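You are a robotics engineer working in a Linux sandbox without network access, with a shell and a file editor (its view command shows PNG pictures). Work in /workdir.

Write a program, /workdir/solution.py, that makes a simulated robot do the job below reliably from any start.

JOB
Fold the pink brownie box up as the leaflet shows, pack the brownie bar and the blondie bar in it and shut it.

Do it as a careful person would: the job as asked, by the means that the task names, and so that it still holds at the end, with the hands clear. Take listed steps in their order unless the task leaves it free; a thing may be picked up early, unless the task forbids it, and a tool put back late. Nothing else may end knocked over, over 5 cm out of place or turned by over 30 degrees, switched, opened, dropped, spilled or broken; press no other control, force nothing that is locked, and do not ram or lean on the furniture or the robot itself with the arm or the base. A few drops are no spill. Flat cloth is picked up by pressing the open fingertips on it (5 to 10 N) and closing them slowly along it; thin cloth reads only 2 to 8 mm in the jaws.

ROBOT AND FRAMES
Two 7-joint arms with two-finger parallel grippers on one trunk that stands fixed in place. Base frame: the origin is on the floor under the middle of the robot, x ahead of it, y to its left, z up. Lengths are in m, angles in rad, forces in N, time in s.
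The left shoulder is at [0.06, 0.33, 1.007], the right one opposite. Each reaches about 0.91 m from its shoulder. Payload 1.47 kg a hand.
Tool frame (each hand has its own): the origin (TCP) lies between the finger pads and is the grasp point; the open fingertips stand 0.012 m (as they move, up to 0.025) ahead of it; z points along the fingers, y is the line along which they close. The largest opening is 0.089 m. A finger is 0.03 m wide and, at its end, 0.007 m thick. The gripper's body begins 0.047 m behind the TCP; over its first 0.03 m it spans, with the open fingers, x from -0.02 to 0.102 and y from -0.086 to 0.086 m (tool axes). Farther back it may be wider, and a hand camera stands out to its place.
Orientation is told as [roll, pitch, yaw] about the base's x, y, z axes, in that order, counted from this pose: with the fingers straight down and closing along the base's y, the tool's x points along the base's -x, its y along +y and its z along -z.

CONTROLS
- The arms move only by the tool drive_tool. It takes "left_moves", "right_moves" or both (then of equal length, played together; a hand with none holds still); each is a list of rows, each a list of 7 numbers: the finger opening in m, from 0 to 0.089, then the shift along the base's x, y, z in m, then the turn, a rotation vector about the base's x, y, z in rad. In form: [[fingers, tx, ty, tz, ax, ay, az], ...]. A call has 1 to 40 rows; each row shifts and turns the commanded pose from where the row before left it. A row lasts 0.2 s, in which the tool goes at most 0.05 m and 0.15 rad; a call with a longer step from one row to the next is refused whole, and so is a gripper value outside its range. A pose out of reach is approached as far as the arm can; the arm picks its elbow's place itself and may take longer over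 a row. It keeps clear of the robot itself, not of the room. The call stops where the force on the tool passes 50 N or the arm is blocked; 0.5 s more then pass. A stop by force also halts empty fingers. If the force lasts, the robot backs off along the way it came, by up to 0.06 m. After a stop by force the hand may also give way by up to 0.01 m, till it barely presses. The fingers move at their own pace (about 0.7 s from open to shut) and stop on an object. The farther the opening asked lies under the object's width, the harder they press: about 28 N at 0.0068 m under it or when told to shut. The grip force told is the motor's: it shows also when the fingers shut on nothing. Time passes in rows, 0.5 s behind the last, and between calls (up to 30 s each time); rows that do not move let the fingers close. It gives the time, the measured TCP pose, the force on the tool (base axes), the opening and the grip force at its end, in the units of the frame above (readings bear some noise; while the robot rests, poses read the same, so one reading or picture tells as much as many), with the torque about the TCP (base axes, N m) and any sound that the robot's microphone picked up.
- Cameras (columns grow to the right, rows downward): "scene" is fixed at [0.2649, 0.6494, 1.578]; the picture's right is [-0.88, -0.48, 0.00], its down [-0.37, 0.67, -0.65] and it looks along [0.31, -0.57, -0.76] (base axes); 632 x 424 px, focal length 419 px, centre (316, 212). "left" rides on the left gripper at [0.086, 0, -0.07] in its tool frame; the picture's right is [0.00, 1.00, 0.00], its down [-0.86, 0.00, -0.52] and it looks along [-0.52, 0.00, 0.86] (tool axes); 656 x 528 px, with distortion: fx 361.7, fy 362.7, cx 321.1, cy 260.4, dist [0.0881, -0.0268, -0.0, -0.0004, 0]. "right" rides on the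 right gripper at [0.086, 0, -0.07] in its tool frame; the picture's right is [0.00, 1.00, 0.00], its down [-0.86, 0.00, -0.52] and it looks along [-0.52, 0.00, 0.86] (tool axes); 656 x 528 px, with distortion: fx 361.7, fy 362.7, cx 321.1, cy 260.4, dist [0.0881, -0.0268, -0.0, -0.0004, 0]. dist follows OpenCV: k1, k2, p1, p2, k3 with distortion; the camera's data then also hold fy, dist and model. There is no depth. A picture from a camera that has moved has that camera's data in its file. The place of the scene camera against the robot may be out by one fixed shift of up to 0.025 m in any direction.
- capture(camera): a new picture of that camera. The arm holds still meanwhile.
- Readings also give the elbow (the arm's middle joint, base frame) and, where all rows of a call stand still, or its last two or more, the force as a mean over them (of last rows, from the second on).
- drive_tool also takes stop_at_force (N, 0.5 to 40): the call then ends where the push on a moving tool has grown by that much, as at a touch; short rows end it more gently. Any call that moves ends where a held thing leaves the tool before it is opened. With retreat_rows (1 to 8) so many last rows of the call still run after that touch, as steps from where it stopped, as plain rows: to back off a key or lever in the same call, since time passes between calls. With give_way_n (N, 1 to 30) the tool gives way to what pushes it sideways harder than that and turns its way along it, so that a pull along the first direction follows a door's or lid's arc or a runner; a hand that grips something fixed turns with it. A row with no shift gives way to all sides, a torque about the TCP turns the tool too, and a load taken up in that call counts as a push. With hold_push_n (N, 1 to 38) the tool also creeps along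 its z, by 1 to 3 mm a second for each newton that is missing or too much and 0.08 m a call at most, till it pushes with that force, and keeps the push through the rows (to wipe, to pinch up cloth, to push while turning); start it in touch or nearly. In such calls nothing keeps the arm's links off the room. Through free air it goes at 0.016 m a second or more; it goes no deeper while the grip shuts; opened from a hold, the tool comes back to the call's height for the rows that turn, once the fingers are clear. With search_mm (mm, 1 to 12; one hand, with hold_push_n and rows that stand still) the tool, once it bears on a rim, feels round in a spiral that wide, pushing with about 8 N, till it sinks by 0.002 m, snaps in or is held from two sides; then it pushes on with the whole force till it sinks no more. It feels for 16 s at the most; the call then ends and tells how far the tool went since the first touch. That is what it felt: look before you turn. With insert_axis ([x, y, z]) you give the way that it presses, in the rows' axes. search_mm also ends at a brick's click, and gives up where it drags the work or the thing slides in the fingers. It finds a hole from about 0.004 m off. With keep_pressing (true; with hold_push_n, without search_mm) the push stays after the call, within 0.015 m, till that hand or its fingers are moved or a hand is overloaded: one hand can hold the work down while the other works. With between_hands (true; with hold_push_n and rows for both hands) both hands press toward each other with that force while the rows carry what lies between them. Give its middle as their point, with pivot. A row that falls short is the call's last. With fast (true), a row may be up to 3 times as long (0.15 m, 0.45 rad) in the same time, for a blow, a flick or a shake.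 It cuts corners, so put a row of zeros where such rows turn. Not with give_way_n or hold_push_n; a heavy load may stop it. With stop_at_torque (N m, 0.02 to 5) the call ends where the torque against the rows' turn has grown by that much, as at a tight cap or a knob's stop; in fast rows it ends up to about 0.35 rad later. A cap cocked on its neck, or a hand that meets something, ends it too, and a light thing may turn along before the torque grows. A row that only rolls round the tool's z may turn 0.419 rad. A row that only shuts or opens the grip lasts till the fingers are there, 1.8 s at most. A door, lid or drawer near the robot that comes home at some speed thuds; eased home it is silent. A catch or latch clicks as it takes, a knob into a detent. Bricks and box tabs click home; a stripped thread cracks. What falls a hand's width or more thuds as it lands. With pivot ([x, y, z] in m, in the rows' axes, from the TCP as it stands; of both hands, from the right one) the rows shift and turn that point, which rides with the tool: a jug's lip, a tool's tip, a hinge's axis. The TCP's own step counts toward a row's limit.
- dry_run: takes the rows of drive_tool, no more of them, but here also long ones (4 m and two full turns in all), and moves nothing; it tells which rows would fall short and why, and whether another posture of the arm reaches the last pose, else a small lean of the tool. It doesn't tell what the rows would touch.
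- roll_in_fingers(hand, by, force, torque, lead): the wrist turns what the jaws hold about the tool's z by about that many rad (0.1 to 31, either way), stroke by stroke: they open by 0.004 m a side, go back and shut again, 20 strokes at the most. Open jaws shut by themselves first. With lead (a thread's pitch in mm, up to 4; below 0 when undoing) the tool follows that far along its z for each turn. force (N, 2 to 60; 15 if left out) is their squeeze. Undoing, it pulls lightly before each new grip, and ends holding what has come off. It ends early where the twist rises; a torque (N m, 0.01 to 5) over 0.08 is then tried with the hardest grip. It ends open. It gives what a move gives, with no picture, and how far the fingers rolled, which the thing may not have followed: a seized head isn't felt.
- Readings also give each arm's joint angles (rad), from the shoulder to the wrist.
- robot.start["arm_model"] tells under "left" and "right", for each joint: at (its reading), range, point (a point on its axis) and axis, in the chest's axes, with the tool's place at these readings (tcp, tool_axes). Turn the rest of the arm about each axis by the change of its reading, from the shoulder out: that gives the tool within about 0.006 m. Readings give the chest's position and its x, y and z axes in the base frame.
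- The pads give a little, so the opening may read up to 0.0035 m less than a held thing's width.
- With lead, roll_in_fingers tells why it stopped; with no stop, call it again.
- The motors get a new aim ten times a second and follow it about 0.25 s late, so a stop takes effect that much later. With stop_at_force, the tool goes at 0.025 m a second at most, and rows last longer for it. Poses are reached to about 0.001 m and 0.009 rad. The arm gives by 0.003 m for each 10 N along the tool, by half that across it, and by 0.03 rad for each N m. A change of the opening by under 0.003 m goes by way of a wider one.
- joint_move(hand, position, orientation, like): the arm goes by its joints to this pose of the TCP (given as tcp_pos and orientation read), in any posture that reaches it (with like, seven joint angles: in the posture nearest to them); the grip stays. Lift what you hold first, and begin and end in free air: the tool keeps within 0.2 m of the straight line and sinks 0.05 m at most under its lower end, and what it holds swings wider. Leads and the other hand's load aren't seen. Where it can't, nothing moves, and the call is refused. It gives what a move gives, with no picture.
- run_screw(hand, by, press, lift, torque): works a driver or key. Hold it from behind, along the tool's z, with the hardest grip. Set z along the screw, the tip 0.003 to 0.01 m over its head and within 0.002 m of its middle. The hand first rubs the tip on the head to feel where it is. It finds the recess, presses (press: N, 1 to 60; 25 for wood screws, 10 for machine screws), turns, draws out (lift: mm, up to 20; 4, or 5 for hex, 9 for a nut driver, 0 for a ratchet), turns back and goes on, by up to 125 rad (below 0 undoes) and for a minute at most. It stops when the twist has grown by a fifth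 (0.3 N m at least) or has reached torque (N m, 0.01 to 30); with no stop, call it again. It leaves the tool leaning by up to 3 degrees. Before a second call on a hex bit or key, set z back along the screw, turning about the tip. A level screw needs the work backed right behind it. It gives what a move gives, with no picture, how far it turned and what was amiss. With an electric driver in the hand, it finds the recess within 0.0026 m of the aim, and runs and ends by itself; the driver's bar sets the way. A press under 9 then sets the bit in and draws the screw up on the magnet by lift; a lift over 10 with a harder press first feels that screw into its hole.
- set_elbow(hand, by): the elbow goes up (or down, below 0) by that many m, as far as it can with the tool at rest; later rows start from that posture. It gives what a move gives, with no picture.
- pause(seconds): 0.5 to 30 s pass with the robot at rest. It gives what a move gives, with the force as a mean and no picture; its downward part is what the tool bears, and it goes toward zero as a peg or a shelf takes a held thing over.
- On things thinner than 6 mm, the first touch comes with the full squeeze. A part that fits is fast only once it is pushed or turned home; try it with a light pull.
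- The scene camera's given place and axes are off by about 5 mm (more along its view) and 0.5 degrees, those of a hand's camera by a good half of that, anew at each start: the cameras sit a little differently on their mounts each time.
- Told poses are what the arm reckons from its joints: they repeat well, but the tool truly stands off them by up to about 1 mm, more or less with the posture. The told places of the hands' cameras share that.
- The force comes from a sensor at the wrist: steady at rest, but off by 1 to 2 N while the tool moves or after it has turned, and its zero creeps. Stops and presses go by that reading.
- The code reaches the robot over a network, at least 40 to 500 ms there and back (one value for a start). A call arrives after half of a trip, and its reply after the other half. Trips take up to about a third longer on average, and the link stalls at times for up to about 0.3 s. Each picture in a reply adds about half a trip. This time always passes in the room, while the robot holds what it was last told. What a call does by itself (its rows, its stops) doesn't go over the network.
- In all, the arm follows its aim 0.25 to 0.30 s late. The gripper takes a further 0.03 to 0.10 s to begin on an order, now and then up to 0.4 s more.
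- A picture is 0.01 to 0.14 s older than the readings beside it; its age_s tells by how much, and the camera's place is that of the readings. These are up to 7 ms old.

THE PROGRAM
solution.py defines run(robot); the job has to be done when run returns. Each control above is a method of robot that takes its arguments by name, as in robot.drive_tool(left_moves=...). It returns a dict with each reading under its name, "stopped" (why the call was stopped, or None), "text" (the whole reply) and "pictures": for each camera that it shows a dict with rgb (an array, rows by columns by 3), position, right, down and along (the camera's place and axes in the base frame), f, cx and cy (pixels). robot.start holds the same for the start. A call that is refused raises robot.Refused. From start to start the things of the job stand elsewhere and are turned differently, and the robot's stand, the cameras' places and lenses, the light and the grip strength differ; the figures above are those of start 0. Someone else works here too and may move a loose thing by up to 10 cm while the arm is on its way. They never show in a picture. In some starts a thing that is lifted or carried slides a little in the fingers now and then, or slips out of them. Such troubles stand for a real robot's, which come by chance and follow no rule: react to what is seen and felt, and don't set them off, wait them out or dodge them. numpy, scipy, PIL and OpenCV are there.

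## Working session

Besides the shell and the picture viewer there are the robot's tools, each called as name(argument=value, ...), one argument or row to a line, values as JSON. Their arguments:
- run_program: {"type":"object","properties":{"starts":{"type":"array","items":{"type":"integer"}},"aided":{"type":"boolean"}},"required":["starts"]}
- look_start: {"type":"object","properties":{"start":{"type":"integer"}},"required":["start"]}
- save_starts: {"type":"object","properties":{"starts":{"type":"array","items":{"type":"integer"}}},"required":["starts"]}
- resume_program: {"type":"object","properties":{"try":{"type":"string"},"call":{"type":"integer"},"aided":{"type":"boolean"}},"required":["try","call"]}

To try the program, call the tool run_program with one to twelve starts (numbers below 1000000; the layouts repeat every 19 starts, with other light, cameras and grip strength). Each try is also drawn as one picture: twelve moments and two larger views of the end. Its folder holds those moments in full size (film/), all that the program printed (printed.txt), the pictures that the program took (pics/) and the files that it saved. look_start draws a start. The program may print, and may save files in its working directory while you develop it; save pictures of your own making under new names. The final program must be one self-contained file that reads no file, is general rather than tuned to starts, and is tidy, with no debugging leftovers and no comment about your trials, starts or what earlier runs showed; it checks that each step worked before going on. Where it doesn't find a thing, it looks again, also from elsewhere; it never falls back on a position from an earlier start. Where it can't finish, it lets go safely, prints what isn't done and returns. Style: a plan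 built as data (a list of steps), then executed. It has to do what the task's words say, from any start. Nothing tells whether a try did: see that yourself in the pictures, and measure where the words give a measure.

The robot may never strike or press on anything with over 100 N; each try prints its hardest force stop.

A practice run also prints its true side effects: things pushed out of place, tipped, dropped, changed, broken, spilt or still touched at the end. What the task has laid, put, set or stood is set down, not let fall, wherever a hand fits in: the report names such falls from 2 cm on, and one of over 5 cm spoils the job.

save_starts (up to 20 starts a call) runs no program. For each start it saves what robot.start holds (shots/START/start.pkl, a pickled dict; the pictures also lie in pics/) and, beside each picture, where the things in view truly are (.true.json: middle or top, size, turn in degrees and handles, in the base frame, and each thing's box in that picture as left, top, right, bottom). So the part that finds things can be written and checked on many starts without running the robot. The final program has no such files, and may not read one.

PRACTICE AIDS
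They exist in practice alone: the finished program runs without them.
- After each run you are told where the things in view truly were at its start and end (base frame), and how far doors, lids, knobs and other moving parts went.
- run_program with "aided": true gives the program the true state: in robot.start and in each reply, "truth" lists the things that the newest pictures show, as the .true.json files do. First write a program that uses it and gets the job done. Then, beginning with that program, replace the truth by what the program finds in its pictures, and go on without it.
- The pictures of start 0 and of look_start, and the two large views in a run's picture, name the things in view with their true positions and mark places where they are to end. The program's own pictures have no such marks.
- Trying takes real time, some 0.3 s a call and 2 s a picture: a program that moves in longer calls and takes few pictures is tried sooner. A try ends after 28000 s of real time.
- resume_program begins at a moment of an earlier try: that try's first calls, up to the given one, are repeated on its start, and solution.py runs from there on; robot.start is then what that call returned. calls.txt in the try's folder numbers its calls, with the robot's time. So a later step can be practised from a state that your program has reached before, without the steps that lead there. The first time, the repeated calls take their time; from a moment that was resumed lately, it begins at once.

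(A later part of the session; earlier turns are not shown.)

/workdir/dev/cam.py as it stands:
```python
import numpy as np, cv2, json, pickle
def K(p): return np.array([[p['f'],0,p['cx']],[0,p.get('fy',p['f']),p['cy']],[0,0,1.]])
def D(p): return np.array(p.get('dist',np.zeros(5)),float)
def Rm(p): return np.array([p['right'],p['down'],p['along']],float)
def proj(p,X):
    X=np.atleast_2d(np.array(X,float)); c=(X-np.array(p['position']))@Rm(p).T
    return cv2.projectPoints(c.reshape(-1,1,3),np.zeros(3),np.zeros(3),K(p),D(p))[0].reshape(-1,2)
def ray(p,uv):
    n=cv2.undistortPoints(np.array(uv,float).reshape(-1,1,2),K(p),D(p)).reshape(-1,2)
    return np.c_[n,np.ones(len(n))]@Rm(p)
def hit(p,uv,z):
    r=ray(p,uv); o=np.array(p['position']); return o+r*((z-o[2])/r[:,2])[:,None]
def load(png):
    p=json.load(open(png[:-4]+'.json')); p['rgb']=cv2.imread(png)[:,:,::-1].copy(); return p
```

run_program(
  starts=[7],
  aided=true,
)

```text
start 7: the program ran to its end; ended at 39 s after 34 calls; force stops 0; side effects: none; picture: runs/002_start7/film.png
truly, at the start (base frame, m): pink brownie box middle [0.491, 0.127, 0.785], turned -8.0 degrees; brownie bar middle [0.466, -0.186, 0.8], turned 94.0 degrees; pink brownie box inside top [0.492, 0.129, 0.787], turned -8.0 degrees; blondie bar middle [0.376, -0.192, 0.8], turned 94.0 degrees; serving slab middle [0.421, -0.189, 0.787], turned 94.0 degrees; pink brownie box left side middle [0.392, 0.14, 0.785], turned to -0.0 degrees (shut 90.0, open 0.0); pink brownie box left front ear middle [0.377, 0.034, 0.785], turned to -0.0 degrees (shut 90.0, open 0.0); pink brownie box left back ear middle [0.406, 0.245, 0.785], turned to 0.0 degrees (shut 90.0, open 0.0); pink brownie box inner wall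 middle [0.47, -0.032, 0.785], turned to 0.0 degrees (shut 90.0, open 0.0); pink brownie box front wall middle [0.477, 0.022, 0.785], turned to -0.0 degrees (shut 90.0, open 0.0); pink brownie box wall top middle [0.474, -0.005, 0.785], turned to -0.0 degrees (shut 90.0, open 0.0); pink brownie box back wall middle [0.506, 0.232, 0.785], turned to -0.0 degrees (shut 90.0, open 0.0); pink brownie box left lid wing middle [0.43, 0.346, 0.785], turned to 0.0 degrees (shut 90.0, open 0.0); pink brownie box right side middle [0.591, 0.113, 0.785], turned to -0.0 degrees (shut 90.0, open 0.0); pink brownie box right front ear middle [0.577, 0.007, 0.785], turned to -0.0 degrees (shut 90.0, open 0.0); pink brownie box lid middle [0.519, 0.331, 0.785], turned to 0.0 degrees (shut 90.0, open 0.0)
truly, at the end (base frame, m): pink brownie box middle [0.491, 0.127, 0.785], turned -8.0 degrees; brownie bar middle [0.466, -0.186, 0.8], turned 94.0 degrees; pink brownie box inside top [0.492, 0.129, 0.787], turned -8.0 degrees; blondie bar middle [0.376, -0.192, 0.8], turned 94.0 degrees; serving slab middle [0.421, -0.189, 0.787], turned 94.0 degrees; pink brownie box inner wall middle [0.47, -0.032, 0.785], turned to 0.0 degrees (shut 90.0, open 0.0); pink brownie box wall top middle [0.474, -0.005, 0.785], turned to -0.0 degrees (shut 90.0, open 0.0); pink brownie box left front ear middle [0.377, 0.034, 0.785], turned to -0.0 degrees (shut 90.0, open 0.0); pink brownie box front wall middle [0.477, 0.022, 0.785], turned to -0.0 degrees (shut 90.0, open 0.0); pink brownie box right front ear middle [0.577, 0.007, 0.785], turned to -0.0 degrees (shut 90.0, open 0.0); pink brownie box left side middle [0.392, 0.14, 0.785], turned to -0.0 degrees (shut 90.0, open 0.0); pink brownie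 box left back ear middle [0.406, 0.245, 0.785], turned to 0.0 degrees (shut 90.0, open 0.0); pink brownie box back wall middle [0.506, 0.232, 0.785], turned to -0.0 degrees (shut 90.0, open 0.0); pink brownie box right side middle [0.591, 0.113, 0.785], turned to -0.0 degrees (shut 90.0, open 0.0); pink brownie box right back ear middle [0.605, 0.218, 0.785], turned to 0.0 degrees (shut 90.0, open 0.0); pink brownie box left lid wing middle [0.43, 0.346, 0.785], turned to 0.0 degrees (shut 90.0, open 0.0)
truly, parts that move: pink brownie box left side turns from 90 (shut) to 0 (open) degrees: -0 at the start, -0 to -0 on the way, -0 at the end; pink brownie box left front ear turns from 90 (shut) to 0 (open) degrees: -0 at the start, -0 to -0 on the way, -0 at the end; pink brownie box left back ear turns from 90 (shut) to 0 (open) degrees: 0 at the start, 0 to 0 on the way, 0 at the end; pink brownie box inner wall turns from 90 (shut) to 0 (open) degrees: 0 at the start, 0 to 0 on the way, 0 at the end; pink brownie box front wall turns from 90 (shut) to 0 (open) degrees: -0 at the start, -0 to -0 on the way, -0 at the end; pink brownie box wall top turns from 90 (shut) to 0 (open) degrees: -0 at the start, -0 to -0 on the way, -0 at the end; pink brownie box back wall turns from 90 (shut) to 0 (open) degrees: -0 at the start, -0 to -0 on the way, -0 at the end; pink brownie box left lid wing turns from 90 (shut) to 0 (open) degrees: 0 at the start, 0 to 0 on the way, 0 at the end
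.273]
left joints allow a turn about the tool's z of: [0.873, -6.283]
chest position: [-0.0001, 0.0, 1.007]
chest axes: [[1.0, 0.0, 0.0], [0.0, 1.0, 0.0], [0.0, 0.0, 1.0]]
dict_keys(['stopped', 'text', 't', 'left_tcp_pos', 'left_orientation', 'left_wrist_force', 'left_ft_torque', 'left_gripper_width', 'left_gripper_force', 'left_joint angles', 'left_elbow', 'right_tcp_pos', 'right_orientation', 'right_wrist_force', 'right_ft_torque', 'right_gripper_width', 'right_gripper_force', 'right_joint angles', 'right_elbow', "left joints allow a turn about the tool's z of", 'chest position', 'chest axes', 'truth', 'pictures']) dict_keys([])
left want [0.62 0.22 1.02] got [0.6201 0.2201 1.0196] [0.002, -0.548, -0.192] F [0.0, -0.8, 0.2] None 3.4
right want [ 0.35 -0.35  1.05] got [ 0.3491 -0.3504  1.0499] [0.002, -0.002, 0.0] F [-0.3, 0.3, 0.0] None 5.2
left want [0.585 0.02  1.02 ] got [0.5855 0.0214 1.0197] [0.0, -0.549, -0.19] F [-0.3, -1.1, -0.3] None 7.8
left want [0.5222 0.     0.93  ] got [5.232e-01 7.000e-04 9.310e-01] [-0.002, 0.538, -0.14] F [-0.3, 1.8, -0.2] None 11.0
left want [0.5404 0.13   0.93  ] got [0.5406 0.1296 0.9304] [-0.005, 0.538, -0.141] F [-0.3, 1.2, -0.5] None 12.6
left want [0.5586 0.26   0.93  ] got [0.5586 0.2596 0.9302] [-0.002, 0.538, -0.14] F [-0.4, 1.6, -0.2] None 15.0
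left want [0.5754 0.38   0.93  ] got [0.5756 0.3803 0.9304] [-0.003, 0.538, -0.138] F [0.0, 1.8, -0.2] None 16.8
left want [0.55 0.2  1.08] got [0.55   0.2082 1.073 ] [0.005, 0.539, -0.136] F [-0.3, 1.3, 0.0] None 20.1
left want [0.4  0.12 1.1 ] got [0.4007 0.1198 1.1007] [-0.002, 0.002, -1.571] F [3.7, 1.5, 0.1] None 23.3
left want [0.4  0.12 1.08] got [0.3996 0.1197 1.0898] [-0.002, -0.545, -1.567] F [4.1, 1.4, 0.4] None 25.0
right want [ 0.4 -0.1  1. ] got [ 0.3997 -0.0998  1.0004] [-0.003, 0.001, -0.002] F [0.5, -0.1, 0.2] None 27.0
right want [ 0.4 -0.1  1. ] got [ 0.3995 -0.0997  1.0004] [-0.002, 0.0, -0.002] F [-0.2, 0.1, 0.1] None 28.6
right want [ 0.4 -0.1  1. ] got [ 0.3995 -0.1002  1.0009] [0.002, 0.0, 1.572] F [-0.5, 0.1, 0.1] None 32.6
right want [ 0.4 -0.1  1. ] got [ 0.3994 -0.1003  1.0002] [0.002, 0.0, 1.571] F [-0.7, 0.2, 0.0] None 34.8
right want [ 0.4 -0.1  1. ] got [ 0.3994 -0.1004  1.0001] [0.002, 0.0, 1.572] F [-0.6, 0.3, 0.1] None 36.0
right want [ 0.4 -0.1  1. ] got [ 0.3994 -0.1004  1.0002] [0.002, 0.0, 1.572] F [-0.4, 0.1, -0.1] None 37.1
right want [ 0.4 -0.1  1. ] got [ 0.3994 -0.1004  1.0002] [0.002, 0.0, 1.572] F [-0.3, 0.1, 0.0] None 38.3
```

```bash
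cd /workdir; ls -R runs/002_start7 | head -80; head -60 runs/002_start7/printed.txt; cat runs/002_start7/calls.txt | cut -c1-200 | head -20
```

```text
runs/002_start7:
calls.txt
film
film.png
pics
printed.txt
solution.py

runs/002_start7/film:
00_0s.png
01_5s.png
02_5s.png
03_11s.png
04_17s.png
05_23s.png
06_23s.png
07_29s.png
08_35s.png
09_39s.png
10_39s.png
11_39s.png

runs/002_start7/pics:
000_left.json
000_left.png
000_right.json
000_right.png
000_scene.json
000_scene.png
002_left.json
002_left.png
004_left.json
004_left.png
008_left.json
008_left.png
011_left.json
011_left.png
013_left.json
013_left.png
015_left.json
015_left.png
018_left.json
018_left.png
020_left.json
020_left.png
025_left.json
025_left.png
028_left.json
028_left.png
030_left.json
030_left.png
033_left.json
033_left.png
035_left.json
035_left.png
037_left.json
037_left.png
039_left.json
039_left.png
040_scene.json
040_scene.png
left want [0.5  0.16 1.03] got [0.4991 0.1599 1.0307] [-0.002, -0.449, -0.192] F [-0.2, -1.0, 0.5] None 1.7
t: 1.7
left_tcp_pos: [0.4991, 0.1599, 1.0307]
left_orientation: [-0.002, -0.449, -0.192]
left_wrist_force: [-0.2, -1.0, 0.5]
left_ft_torque: [0.13, 0.01, 0.06]
left_gripper_width: 0.0888
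left_gripper_force: 0.0
left_joint angles: [0.979, -0.38, -0.531, 2.335, -0.443, 0.74, -2.625]
left_elbow: [0.0449, 0.4001, 1.2959]
right_tcp_pos: [0.4153, -0.204, 1.048]
right_orientation: [0.0, 0.0, -0.002]
right_wrist_force: [-0.2, 0.0, 0.0]
right_ft_torque: [-0.01, -0.03, 0.0]
right_gripper_width: 0.0888
right_gripper_force: 0.0
right_joint angles: [1.401, -0.569, -0.824, 2.135, -0.412, 1.429, -2.416]
right_elbow: [0.076, -0.463, 1.273]
left joints allow a turn about the tool's z of: [0.873, -6.283]
chest position: [-0.0001, 0.0, 1.007]
chest axes: [[1.0, 0.0, 0.0], [0.0, 1.0, 0.0], [0.0, 0.0, 1.0]]
dict_keys(['stopped', 'text', 't', 'left_tcp_pos', 'left_orientation', 'left_wrist_force', 'left_ft_torque', 'left_gripper_width', 'left_gripper_force', 'left_joint angles', 'left_elbow', 'right_tcp_pos', 'right_orientation', 'right_wrist_force', 'right_ft_torque', 'right_gripper_width', 'right_gripper_force', 'right_joint angles', 'right_elbow', "left joints allow a turn about the tool's z of", 'chest position', 'chest axes', 'truth', 'pictures']) dict_keys([])
left want [0.62 0.22 1.02] got [0.6201 0.2201 1.0196] [0.002, -0.548, -0.192] F [0.0, -0.8, 0.2] None 3.4
right want [ 0.35 -0.35  1.05] got [ 0.3491 -0.3504  1.0499] [0.002, -0.002, 0.0] F [-0.3, 0.3, 0.0] None 5.2
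left want [0.585 0.02  1.02 ] got [0.5855 0.0214 1.0197] [0.0, -0.549, -0.19] F [-0.3, -1.1, -0.3] None 7.8
left want [0.5222 0.     0.93  ] got [5.232e-01 7.000e-04 9.310e-01] [-0.002, 0.538, -0.14] F [-0.3, 1.8, -0.2] None 11.0
left want [0.5404 0.13   0.93  ] got [0.5406 0.1296 0.9304] [-0.005, 0.538, -0.141] F [-0.3, 1.2, -0.5] None 12.6
left want [0.5586 0.26   0.93  ] got [0.5586 0.2596 0.9302] [-0.002, 0.538, -0.14] F [-0.4, 1.6, -0.2] None 15.0
left want [0.5754 0.38   0.93  ] got [0.5756 0.3803 0.9304] [-0.003, 0.538, -0.138] F [0.0, 1.8, -0.2] None 16.8
left want [0.55 0.2  1.08] got [0.55   0.2082 1.073 ] [0.005, 0.539, -0.136] F [-0.3, 1.3, 0.0] None 20.1
left want [0.4  0.12 1.1 ] got [0.4007 0.1198 1.1007] [-0.002, 0.002, -1.571] F [3.7, 1.5, 0.1] None 23.3
left want [0.4  0.12 1.08] got [0.3996 0.1197 1.0898] [-0.002, -0.545, -1.567] F [4.1, 1.4, 0.4] None 25.0
right want [ 0.4 -0.1  1. ] got [ 0.3997 -0.0998  1.0004] [-0.003, 0.001, -0.002] F [0.5, -0.1, 0.2] None 27.0
right want [ 0.4 -0.1  1. ] got [ 0.3995 -0.0997  1.0004] [-0.002, 0.0, -0.002] F [-0.2, 0.1, 0.1] None 28.6
right want [ 0.4 -0.1  1. ] got [ 0.3995 -0.1002  1.0009] [0.002, 0.0, 1.572] F [-0.5, 0.1, 0.1] None 32.6
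right want [ 0.4 -0.1  1. ] got [ 0.3994 -0.1003  1.0002] [0.002, 0.0, 1.571] F [-0.7, 0.2, 0.0] None 34.8
right want [ 0.4 -0.1  1. ] got [ 0.3994 -0.1004  1.0001] [0.002, 0.0, 1.572] F [-0.6, 0.3, 0.1] None 36.0
right want [ 0.4 -0.1  1. ] got [ 0.3994 -0.1004  1.0002] [0.002, 0.0, 1.572] F [-0.4, 0.1, -0.1] None 37.1
right want [ 0.4 -0.1  1. ] got [ 0.3994 -0.1004  1.0002] [0.002, 0.0, 1.572] F [-0.3, 0.1, 0.0] None 38.3
1 1.7 s drive_tool
2 1.8 s capture
3 3.4 s drive_tool
4 3.5 s capture
5 5.2 s drive_tool
6 7.8 s drive_tool
7 7.9 s capture
8 11.0 s drive_tool
9 11.1 s capture
10 12.6 s drive_tool
11 12.7 s capture
12 15.0 s drive_tool
13 15.1 s capture
14 16.8 s drive_tool
15 16.8 s capture
16 20.1 s drive_tool
17 20.2 s capture
18 23.3 s drive_tool
19 25.0 s drive_tool
20 27.0 s drive_tool
```

```bash
cd /workdir; cat > dev/mont.py <<'E'
import sys
from PIL import Image
# usage: mont.py cols scale [r] files...
a=sys.argv[1:]; cols=int(a[0]); sc=float(a[1]); a=a[2:]
rot=a[0]=='r'
if rot: a=a[1:]
ims=[Image.open(f).convert('RGB') for f in a]
ims=[(i.rotate(180) if rot else i).resize((int(i.width*sc),int(i.height*sc)),Image.LANCZOS) for i in ims]
w=max(i.width for i in ims); h=max(i.height for i in ims)
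W=Image.new('RGB',(w*cols,h*((len(ims)+cols-1)//cols)))
for k,i in enumerate(ims): W.paste(i,((k%cols)*w,(k//cols)*h))
W.save('/workdir/m.png')
E
cd runs/002_start7/pics; python3 /workdir/dev/mont.py 2 1.4 r 004_left.png 008_left.png
```

```text
(no output)
```

View /workdir/m.png

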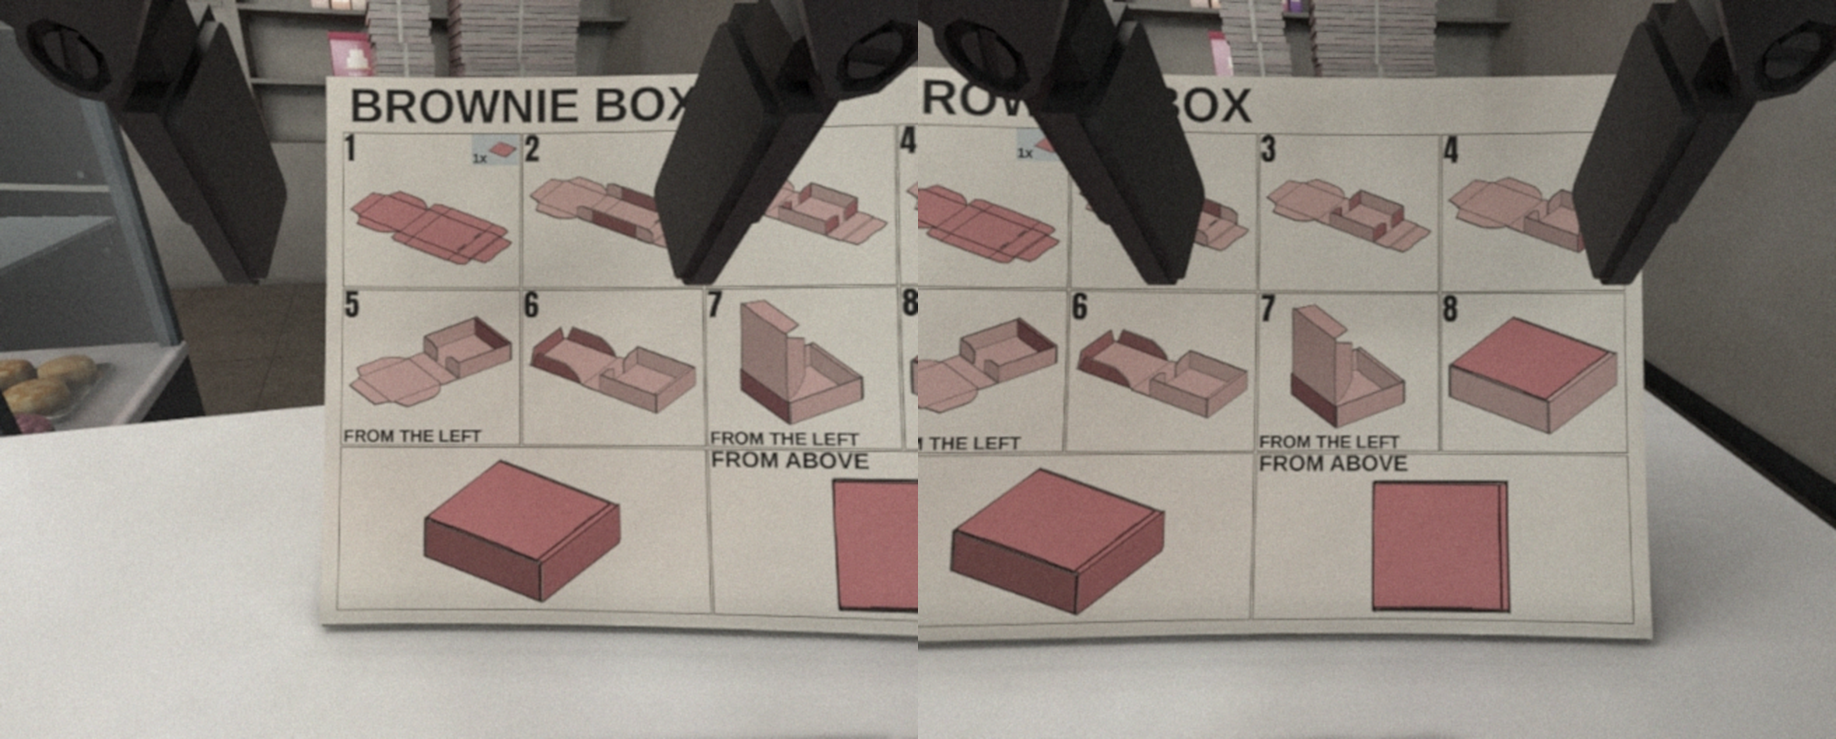

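```bash
cd /workdir/dev; cat > ortho.py <<'E'
from cam import *
def ortho(p,c,yaw,z,xr,yr,res):
    xs=np.arange(xr[0],xr[1],res); ys=np.arange(yr[0],yr[1],res)
    Y,X=np.meshgrid(ys,xs)   # rows: x, cols: y
    cs,sn=np.cos(yaw),np.sin(yaw)
    P=np.stack([c[0]+cs*X-sn*Y,c[1]+sn*X+cs*Y,np.full_like(X,z)],-1)
    uv=proj(p,P.reshape(-1,3)).reshape(*X.shape,2).astype(np.float32)
    return cv2.remap(p['rgb'],uv[...,0],uv[...,1],cv2.INTER_CUBIC)
if __name__=='__main__':
    ims=[]
    for n,yr in ((11,(-.2,-.02)),(13,(-.02,.06)),(15,(.06,.2)),(18,(.2,.35))):
        p=load(f'../runs/002_start7/pics/{n:03d}_left.png')
        ims.append(ortho(p,(0.491,0.127),np.radians(-7.9),0.787,(-.14,.14),(yr[0],yr[1]-1e-6),1/3000))
    im=np.concatenate(ims,1); print(im.shape)
    cv2.imwrite('../m.png',im[:,:,::-1])
E
python3 ortho.py; cp ../m.png ../m2.png; cd ../runs/002_start7/pics; python3 /workdir/dev/mont.py 3 1 r 025_left.png 028_left.png 030_left.png 033_left.png 035_left.png 039_left.png
```

```text
(841, 1650, 3)
```

View /workdir/m2.png

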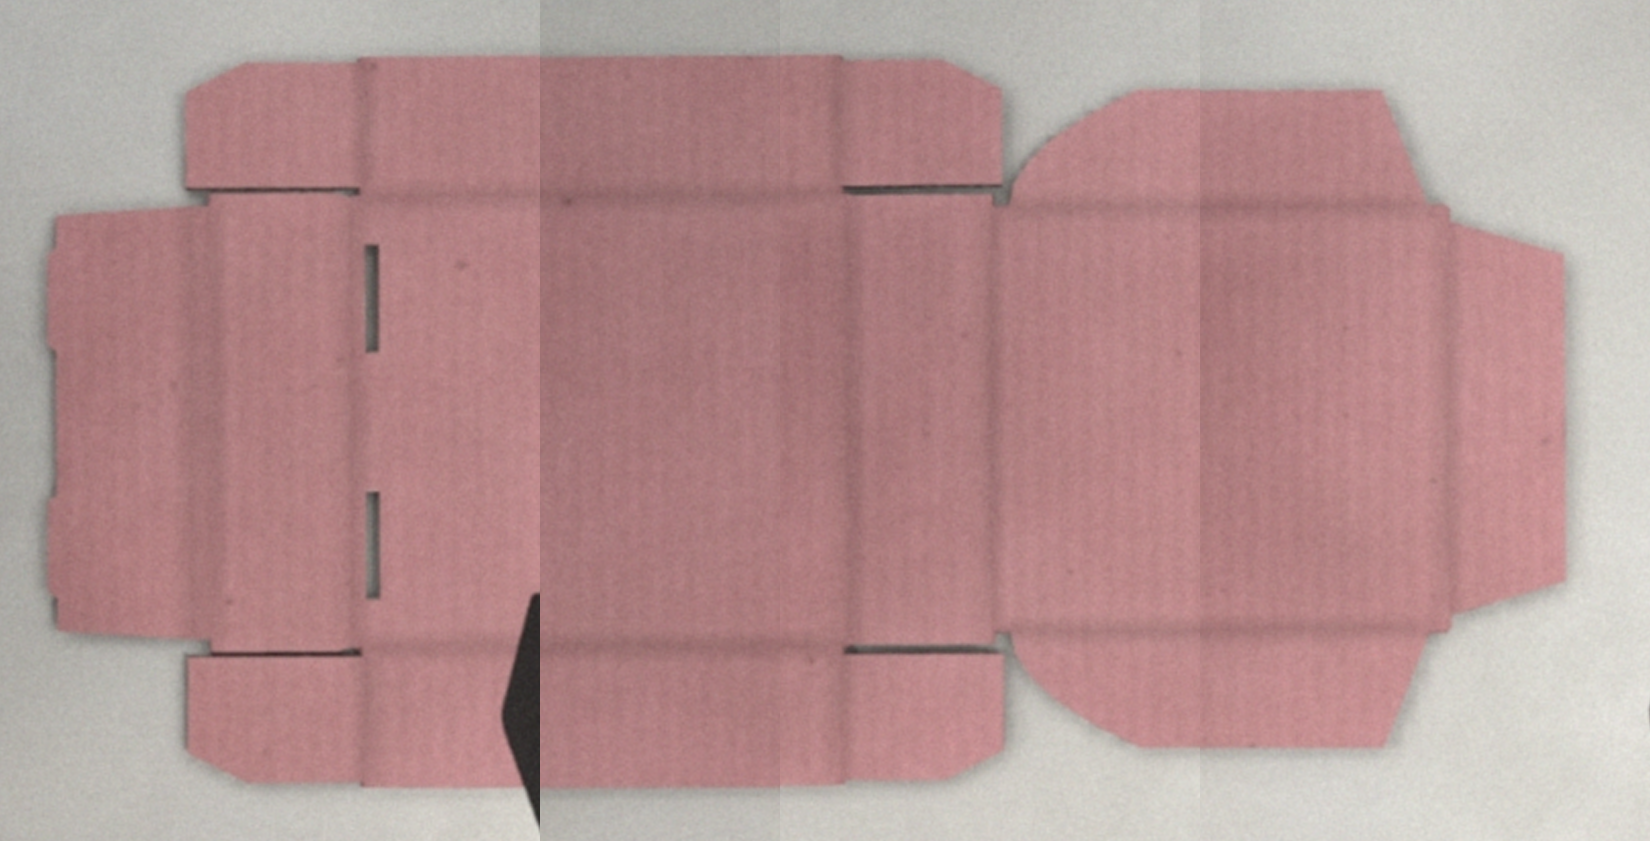

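View /workdir/m.png

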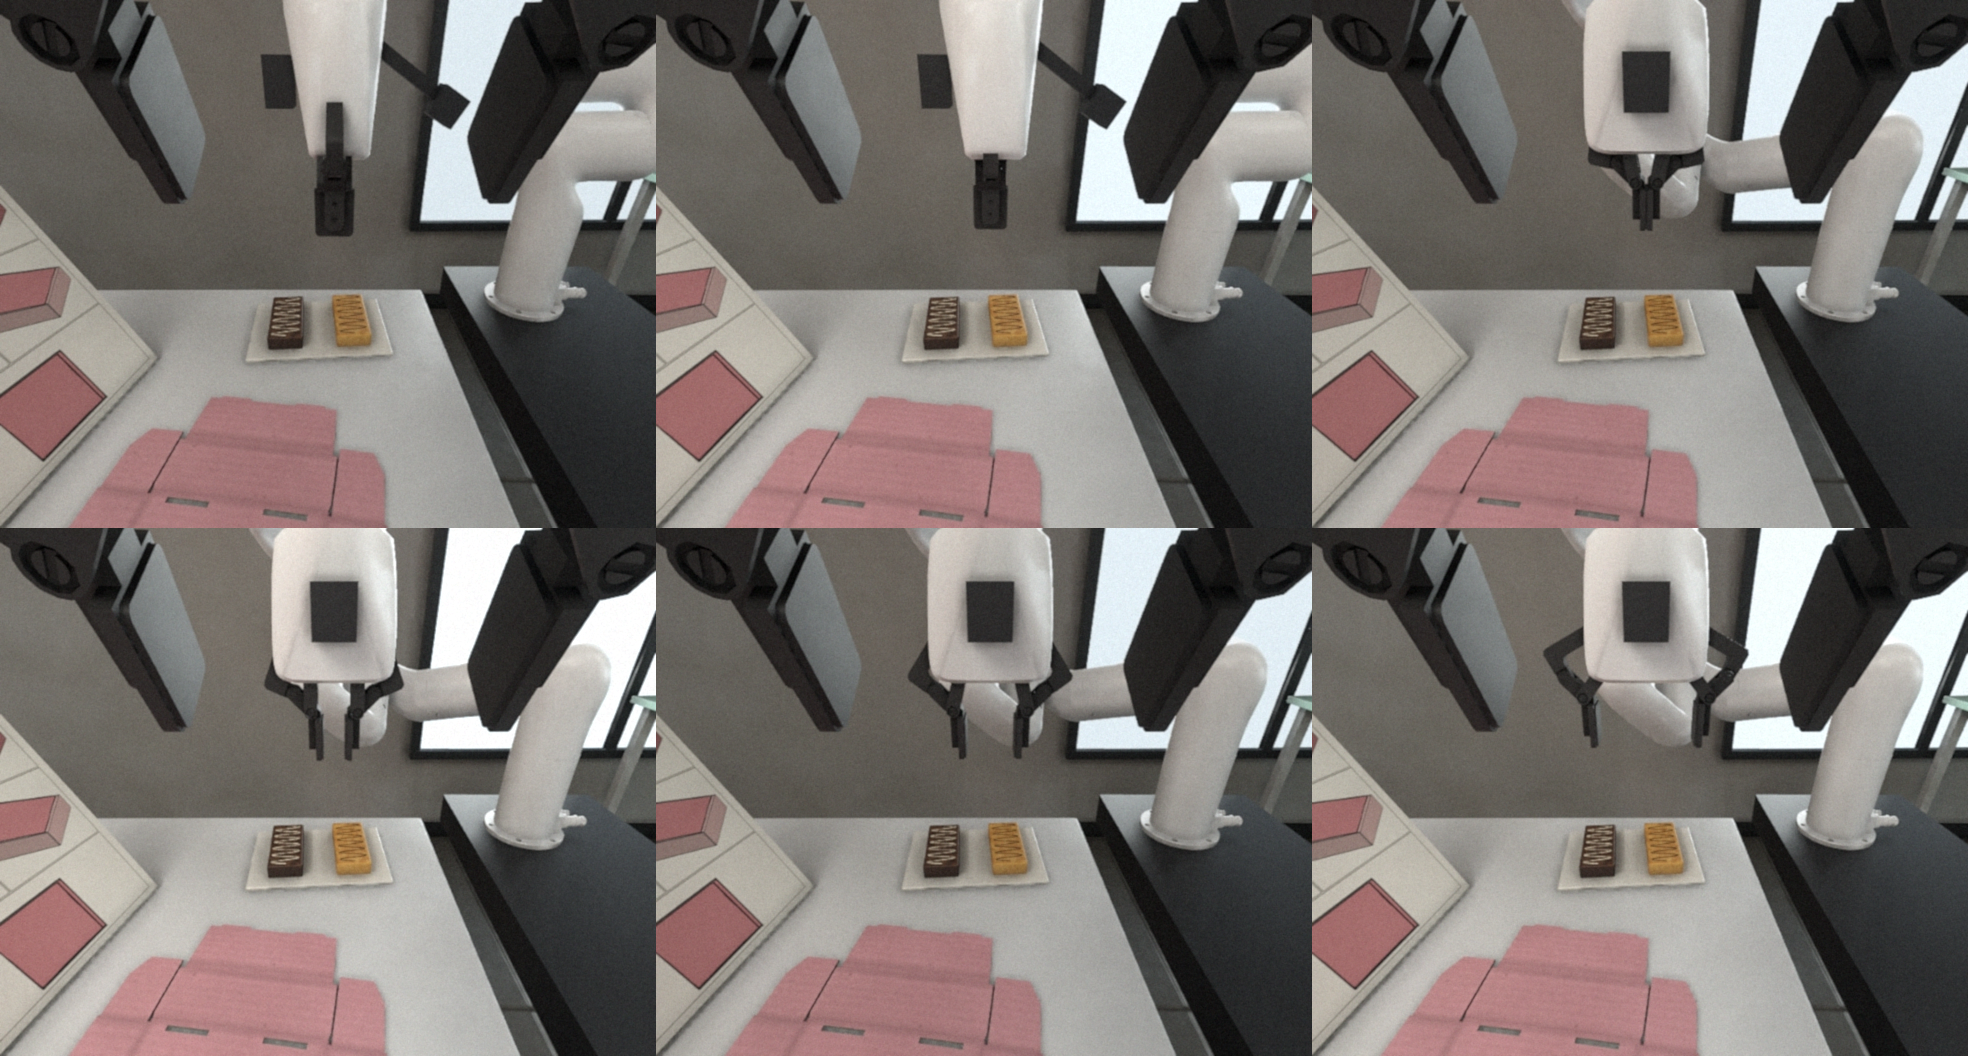

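```bash
cd /workdir
cat > dev/base1.py <<'E'
import numpy as np
from scipy.spatial.transform import Rotation as Rot
np.set_printoptions(precision=1,suppress=True,linewidth=200)
R0=Rot.from_matrix(np.diag([-1.,1.,-1.]))
H=('left','right')
def Ltip(g): return .012+np.sqrt(.055**2-(.0355-(.0889-g)/2)**2)-.042
def E(seq,*a): return Rot.from_euler(seq,a if len(a)>1 else a[0],degrees=True)
SH={'left side':'LS','right side':'RS','left front ear':'LFE','right front ear':'RFE','left back ear':'LBE','right back ear':'RBE','front wall':'FW','wall top':'WT','inner wall':'IW','back wall':'BW','lid':'LID','left lid wing':'LW','right lid wing':'RW','lid flap':'FL'}
class Arms:
    """poses: tip (mm, box frame), R (box frame, from the fingers-down pose), g (mm)"""
    def __init__(s,robot,c=None,yaw=None):
        s.r=robot; s.last=robot.start; s.p={}; s.R={}; s.g={}
        for h in H: s.sync(h); s.g[h]=float(np.clip(robot.start[h+'_gripper_width'],0,.089))
        for h in H:
            if s.g[h]<.002: s.g[h]=0.
        s.frame(c,yaw)
    def frame(s,c=None,yaw=None):
        if c is None:
            b=[t for t in s.last['truth'] if t['name']=='pink brownie box'][0]; c=b['centre']; yaw=b['yaw']
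        s.c=np.array([c[0],c[1],.784]); s.B=E('z',yaw)
    def sync(s,h):
        s.p[h]=np.array(s.last[h+'_tcp_pos']); s.R[h]=Rot.from_euler('xyz',s.last[h+'_orientation'])
    def cur(s,h):
        tip=s.p[h]+s.R[h].apply([0,0,-Ltip(s.g[h])])
        return s.B.inv().apply(tip-s.c)*1e3, s.B.inv()*s.R[h], s.g[h]*1e3
    def meas(s,h):
        R=Rot.from_euler('xyz',s.last[h+'_orientation'])
        return s.B.inv().apply(np.array(s.last[h+'_tcp_pos'])+R.apply([0,0,-Ltip(s.last[h+'_gripper_width'])])-s.c)*1e3
    def F(s,h): return s.B.inv().apply(s.last[h+'_wrist_force'])
    def rows(s,h,wps,v):
        out=[]; t0,Ra,g0=s.cur(h); p,R=s.p[h],s.R[h]
        for w in wps:
            w=list(w)+[None]*(4-len(w))
            t1=t0 if w[0] is None else np.array(w[0],float); Rb=Ra if w[1] is None else w[1]; g1=g0 if w[2] is None else w[2]; vv=w[3] or v
            rv=(Rb*Ra.inv()).as_rotvec()
            n=max(1,int(np.ceil(max(np.linalg.norm(t1-t0)/vv,np.linalg.norm(rv)/.14,abs(g1-g0)/max(vv,4)/2)-1e-9)))
            for k in range(1,n+1):
                f=k/n; g=(g0+(g1-g0)*f)/1e3; Rn=s.B*Rot.from_rotvec(rv*f)*Ra
                pn=s.c+s.B.apply(t0+(t1-t0)*f)/1e3-Rn.apply([0,0,-Ltip(g)])
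                out.append([float(x) for x in (g,*(pn-p),*(Rn*R.inv()).as_rotvec())]); p,R=pn,Rn
            t0,Ra,g0=t1,Rb,g1
        s.p[h],s.R[h],s.g[h]=p,R,g0/1e3
        return out
    def go(s,left=None,right=None,v=40,tag='',**kw):
        rows={h:s.rows(h,w,v) for h,w in zip(H,(left,right)) if w}
        n=max(map(len,rows.values()))
        for h in rows: rows[h]+=[[rows[h][-1][0],0,0,0,0,0,0]]*(n-len(rows[h]))
        for i in range(0,n,40):
            s.last=s.r.drive_tool(**{h+'_moves':r[i:i+40] for h,r in rows.items()},**kw)
            if s.last['stopped']: break
        for h in rows:
            if s.last['stopped'] or 'hold_push_n' in kw or np.linalg.norm(s.p[h]-s.last[h+'_tcp_pos'])>.008: s.sync(h); tag+=' SYNC'
        s.log(tag,rows)
        return s.last
    def ang(s):
        return {SH[t['name'][17:]]:t['now'] for t in s.last.get('truth',[]) if t['name'][17:] in SH}
    def log(s,tag='',hs=H):
        a=s.ang(); b=[t for t in s.last.get('truth',[]) if t['name']=='pink brownie box']
        o=f"{s.last['t']} {tag} "+' '.join(f"{h[0]}{s.meas(h)} F{s.F(h)}" for h in hs)
        if b: o+=f" box{s.B.inv().apply(np.array(b[0]['centre'])-s.c)*1e3} {b[0]['yaw']},{b[0]['tilt']} "
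        o+=' '.join(f'{k}={a[k]:g}' for k in SH.values() if k in a and abs(a[k])>.4)
        ex=[l for l in s.last['text'].split('\n') if not l.startswith(('t:','left','right','chest','truth'))]
        print(o,*ex)
    def pic(s,c):
        s.last=s.r.capture(camera=c); return s.last['pictures'][c]
E
cat dev/base1.py > solution.py; cat >> solution.py <<'E'
def run(robot):
    A=Arms(robot,(0.491,0.127),-7.9)
    RL=E('z',-90); RR=E('x',35)
    A.go(left=[((-140,40,60),RL,0)],right=[((20,-50,60),RR,0)])
    A.go(left=[((-140,40,8),)],right=[((20,-50,14),)])
    A.go(left=[((-140,40,-5),)],v=1,stop_at_force=3,tag='table')
    z0=A.meas('left')[2]
    A.go(left=[((-140,40,z0+1.5),)],v=1)
    A.go(right=[((20,-50,0),)],v=1,stop_at_force=4,tag='hold')
    A.go(right=[(A.cur('right')[0]-[0,0,3],)],v=1,tag='hold')
    A.go(left=[((-120,40,z0+1.5),)],v=1,stop_at_force=2.5,tag='edge')
    x0,_,z1=A.meas('left')
    r=-76-(x0+7)
    print('r',r)
    def P(a,r):
        a=np.radians(a); return (-76-r*np.cos(a)-7,40,z1+r*np.sin(a))
    for a in (5,10,20,30):
        A.go(left=[(P(a-2.5,r-.5),),(P(a,r-.5),)],v=2,tag=f'lift{a}')
    A.pic('left'); A.pic('scene'); A.log()
    for a in (45,60,75,90,105,120):
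        z=20
        x=-76-7-1.5/np.sin(np.radians(a))-(z-1.5 if a<90 else 46*np.sin(np.radians(a)))/np.tan(np.radians(a))
        A.go(left=[((x,40,z),)],v=4,tag=f'push{a}')
        A.last=robot.pause(seconds=1); A.log()
        A.go(left=[((-125,40,10),)],v=8,tag='rel')
        A.last=robot.pause(seconds=2); A.log()
    A.last=robot.pause(seconds=20); A.log()
    A.pic('scene'); A.log()
E
```

```text
(no output)
```

run_program(
  starts=[7],
  aided=true,
)

```text
start 7: the program crashed; ended at 36 s after 15 calls; force stops 0; side effects: bake box is still touched; picture: runs/003_start7/film.png
truly, at the start (base frame, m): pink brownie box middle [0.491, 0.127, 0.785], turned -8.0 degrees; brownie bar middle [0.466, -0.186, 0.8], turned 94.0 degrees; pink brownie box inside top [0.492, 0.129, 0.787], turned -8.0 degrees; blondie bar middle [0.376, -0.192, 0.8], turned 94.0 degrees; serving slab middle [0.421, -0.189, 0.787], turned 94.0 degrees; pink brownie box left side middle [0.392, 0.14, 0.785], turned to -0.0 degrees (shut 90.0, open 0.0); pink brownie box left front ear middle [0.377, 0.034, 0.785], turned to -0.0 degrees (shut 90.0, open 0.0); pink brownie box left back ear middle [0.406, 0.245, 0.785], turned to 0.0 degrees (shut 90.0, open 0.0); pink brownie box inner wall middle [0.47, -0.032, 0.785], turned to 0.0 degrees (shut 90.0, open 0.0); pink brownie box front wall middle [0.477, 0.022, 0.785], turned to -0.0 degrees (shut 90.0, open 0.0); pink brownie box wall top middle [0.474, -0.005, 0.785], turned to -0.0 degrees (shut 90.0, open 0.0); pink brownie box back wall middle [0.506, 0.232, 0.785], turned to -0.0 degrees (shut 90.0, open 0.0); pink brownie box left lid wing middle [0.43, 0.346, 0.785], turned to 0.0 degrees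 (shut 90.0, open 0.0); pink brownie box right side middle [0.591, 0.113, 0.785], turned to -0.0 degrees (shut 90.0, open 0.0); pink brownie box right front ear middle [0.577, 0.007, 0.785], turned to -0.0 degrees (shut 90.0, open 0.0); pink brownie box lid middle [0.519, 0.331, 0.785], turned to 0.0 degrees (shut 90.0, open 0.0)
truly, at the end (base frame, m): pink brownie box middle [0.492, 0.127, 0.785], turned -8.0 degrees; brownie bar middle [0.466, -0.186, 0.8], turned 94.0 degrees; pink brownie box inside top [0.492, 0.129, 0.787], turned -8.0 degrees; blondie bar middle [0.376, -0.192, 0.8], turned 94.0 degrees; pink brownie box front wall middle [0.478, 0.022, 0.785], turned to 0.0 degrees (shut 90.0, open 0.0); pink brownie box wall top middle [0.474, -0.005, 0.785], turned to -0.0 degrees (shut 90.0, open 0.0); pink brownie box right front ear middle [0.577, 0.007, 0.785], turned to 0.0 degrees (shut 90.0, open 0.0); pink brownie box inner wall middle [0.47, -0.032, 0.785], turned to -0.0 degrees (shut 90.0, open 0.0); pink brownie box right side middle [0.591, 0.114, 0.785], turned to 0.0 degrees (shut 90.0, open 0.0); pink brownie box left side middle [0.392, 0.141, 0.785], turned to 0.0 degrees (shut 90.0, open 0.0); pink brownie box left back ear middle [0.406, 0.245, 0.785], turned to 0.0 degrees (shut 90.0, open 0.0); pink brownie box left front ear middle [0.378, 0.034, 0.785], turned to 0.0 degrees (shut 90.0, open 0.0); pink brownie box back wall middle [0.506, 0.232, 0.785], turned to 0.0 degrees (shut 90.0, open 0.0); pink brownie box right back ear middle [0.605, 0.218, 0.785], turned to 0.0 degrees (shut 90.0, open 0.0); pink brownie box left lid wing middle [0.43, 0.347, 0.785], turned to -0.0 degrees (shut 90.0, open 0.0); pink brownie box lid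 middle [0.519, 0.332, 0.785], turned to -0.0 degrees (shut 90.0, open 0.0)
truly, parts that move: pink brownie box left side turns from 90 (shut) to 0 (open) degrees: -0 at the start, -0 to -0 on the way, 0 at the end; pink brownie box left front ear turns from 90 (shut) to 0 (open) degrees: -0 at the start, -0 to -0 on the way, 0 at the end; pink brownie box left back ear turns from 90 (shut) to 0 (open) degrees: 0 at the start, 0 to 0 on the way, 0 at the end; pink brownie box inner wall turns from 90 (shut) to 0 (open) degrees: 0 at the start, 0 to 0 on the way, -0 at the end; pink brownie box front wall turns from 90 (shut) to 0 (open) degrees: -0 at the start, -0 to -0 on the way, 0 at the end; pink brownie box wall top turns from 90 (shut) to 0 (open) degrees: -0 at the start, -0 to -0 on the way, -0 at the end; pink brownie box back wall turns from 90 (shut) to 0 (open) degrees: -0 at the start, -0 to -0 on the way, 0 at the end; pink brownie box left lid wing turns from 90 (shut) to 0 (open) degrees: 0 at the start, 0 to 0 on the way, -0 at the end
3.9  SYNC l[-138.9   33.6   89. ] F[3.4 2.2 0. ] r[ 19.9 -50.4  59.7] F[ 0.1  0.3 -0.2] box[0. 0. 1.] -8.0,0 
5.5  SYNC SYNC l[-140.2   32.6   81. ] F[3.3 2.5 0. ] r[ 19.5 -50.1  36.8] F[ 0.3 -0.1 -0.1] box[0. 0. 1.] -8.0,0 
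16.2 table SYNC l[-146.7   30.7   43.7] F[-0.3 -0.   0.3] box[0. 0. 1.] -8.0,0  the left forearm leant on something, up to 15 N
17.5  SYNC l[-145.7   31.5   44.9] F[ 0.1  0.2 -0.1] box[0. 0. 1.] -8.0,0 
25.5 hold SYNC r[ 20.4 -50.1   4.4] F[-0.   0.1  1. ] box[1.  0.1 1. ] -8.0,0  stopped in row 37 (right hand): the force on the tool changed by as much as was asked; the commanded pose now lies on the row's line, as far along as the tool got
26.7 hold r[ 20.4 -50.1   3.9] F[-1.4 -1.4  5.5] box[1.  0.1 1. ] -8.0,0 
28.6 edge SYNC l[-142.2   31.6   46.2] F[ 0.   0.  -0.2] box[1.  0.1 1. ] -8.0,0 
r 59.158040757950374
30.8 lift5 l[-142.8   38.6   52. ] F[ 0.   0.  -0.3] box[1.  0.1 1. ] -8.0,0 
32.4 lift10 l[-141.6   38.6   56.7] F[ 0.2 -0.1 -0.2] box[1.  0.1 1. ] -8.0,0 
34.2 lift20 l[-138.4   39.8   66.3] F[0.1 0.  0. ] box[1.  0.1 1. ] -8.0,0 
36.0 lift30 l[-133.3   39.6   75.8] F[-0.2 -0.   0.1] box[1.  0.1 1. ] -8.0,0 
Traceback (most recent call last):
  File "solution.py", line 84, in run
    A.pic('left'); A.pic('scene'); A.log()
                                   ~~~~~^^
  File "solution.py", line 59, in log
    o=f"{s.last['t']} {tag} "+' '.join(f"{h[0]}{s.meas(h)} F{s.F(h)}" for h in hs)
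         ~~~~~~^^^^^
KeyError: 't'
```

```bash
cd /workdir; head -22 $(ls -d runs/* | tail -1)/printed.txt
```

```text
3.9  SYNC l[-138.9   33.6   89. ] F[3.4 2.2 0. ] r[ 19.9 -50.4  59.7] F[ 0.1  0.3 -0.2] box[0. 0. 1.] -8.0,0 
5.5  SYNC SYNC l[-140.2   32.6   81. ] F[3.3 2.5 0. ] r[ 19.5 -50.1  36.8] F[ 0.3 -0.1 -0.1] box[0. 0. 1.] -8.0,0 
16.2 table SYNC l[-146.7   30.7   43.7] F[-0.3 -0.   0.3] box[0. 0. 1.] -8.0,0  the left forearm leant on something, up to 15 N
17.5  SYNC l[-145.7   31.5   44.9] F[ 0.1  0.2 -0.1] box[0. 0. 1.] -8.0,0 
25.5 hold SYNC r[ 20.4 -50.1   4.4] F[-0.   0.1  1. ] box[1.  0.1 1. ] -8.0,0  stopped in row 37 (right hand): the force on the tool changed by as much as was asked; the commanded pose now lies on the row's line, as far along as the tool got
26.7 hold r[ 20.4 -50.1   3.9] F[-1.4 -1.4  5.5] box[1.  0.1 1. ] -8.0,0 
28.6 edge SYNC l[-142.2   31.6   46.2] F[ 0.   0.  -0.2] box[1.  0.1 1. ] -8.0,0 
r 59.158040757950374
30.8 lift5 l[-142.8   38.6   52. ] F[ 0.   0.  -0.3] box[1.  0.1 1. ] -8.0,0 
32.4 lift10 l[-141.6   38.6   56.7] F[ 0.2 -0.1 -0.2] box[1.  0.1 1. ] -8.0,0 
34.2 lift20 l[-138.4   39.8   66.3] F[0.1 0.  0. ] box[1.  0.1 1. ] -8.0,0 
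36.0 lift30 l[-133.3   39.6   75.8] F[-0.2 -0.   0.1] box[1.  0.1 1. ] -8.0,0 
Traceback (most recent call last):
  File "solution.py", line 84, in run
    A.pic('left'); A.pic('scene'); A.log()
                                   ~~~~~^^
  File "solution.py", line 59, in log
    o=f"{s.last['t']} {tag} "+' '.join(f"{h[0]}{s.meas(h)} F{s.F(h)}" for h in hs)
```

View /workdir/runs/003_start7/film.png

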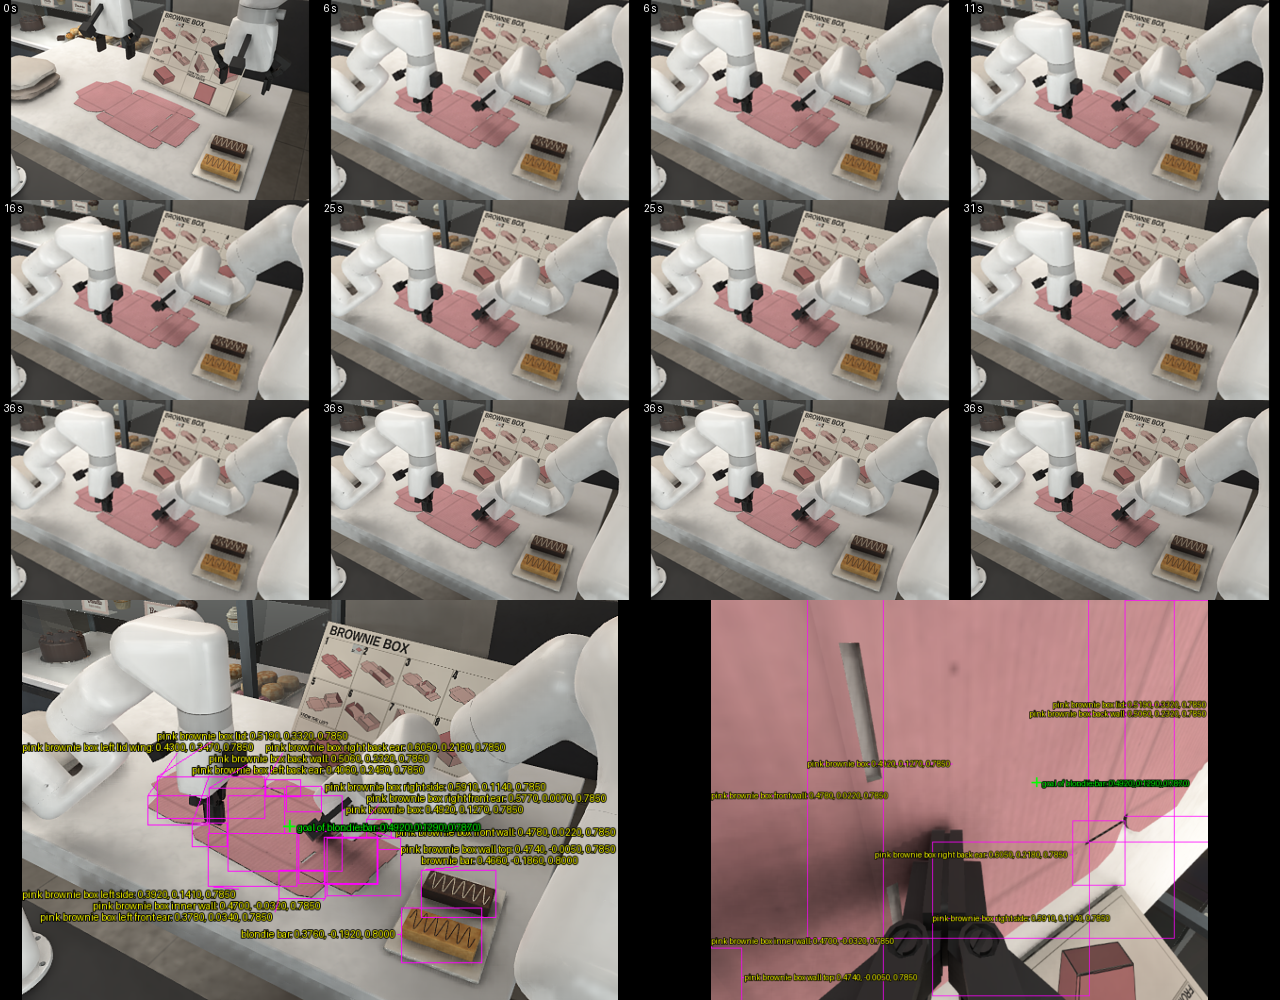

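```bash
cd /workdir
sed -i "s/s.last=s.r.capture(camera=c); return s.last\['pictures'\]\[c\]/return s.r.capture(camera=c)['pictures'][c]/" dev/base1.py solution.py
python3 - <<'E'
s=open('/workdir/solution.py').read()
s=s.replace("    A.go(left=[((-140,40,60),RL,0)]","    A.go(left=[((-120,80,200),E('z',90),0),(None,E('z',180)),(None,RL)])\n    A.go(left=[((-140,40,60),RL,0)]")
open('/workdir/solution.py','w').write(s)
E
```

```text
(no output)
```

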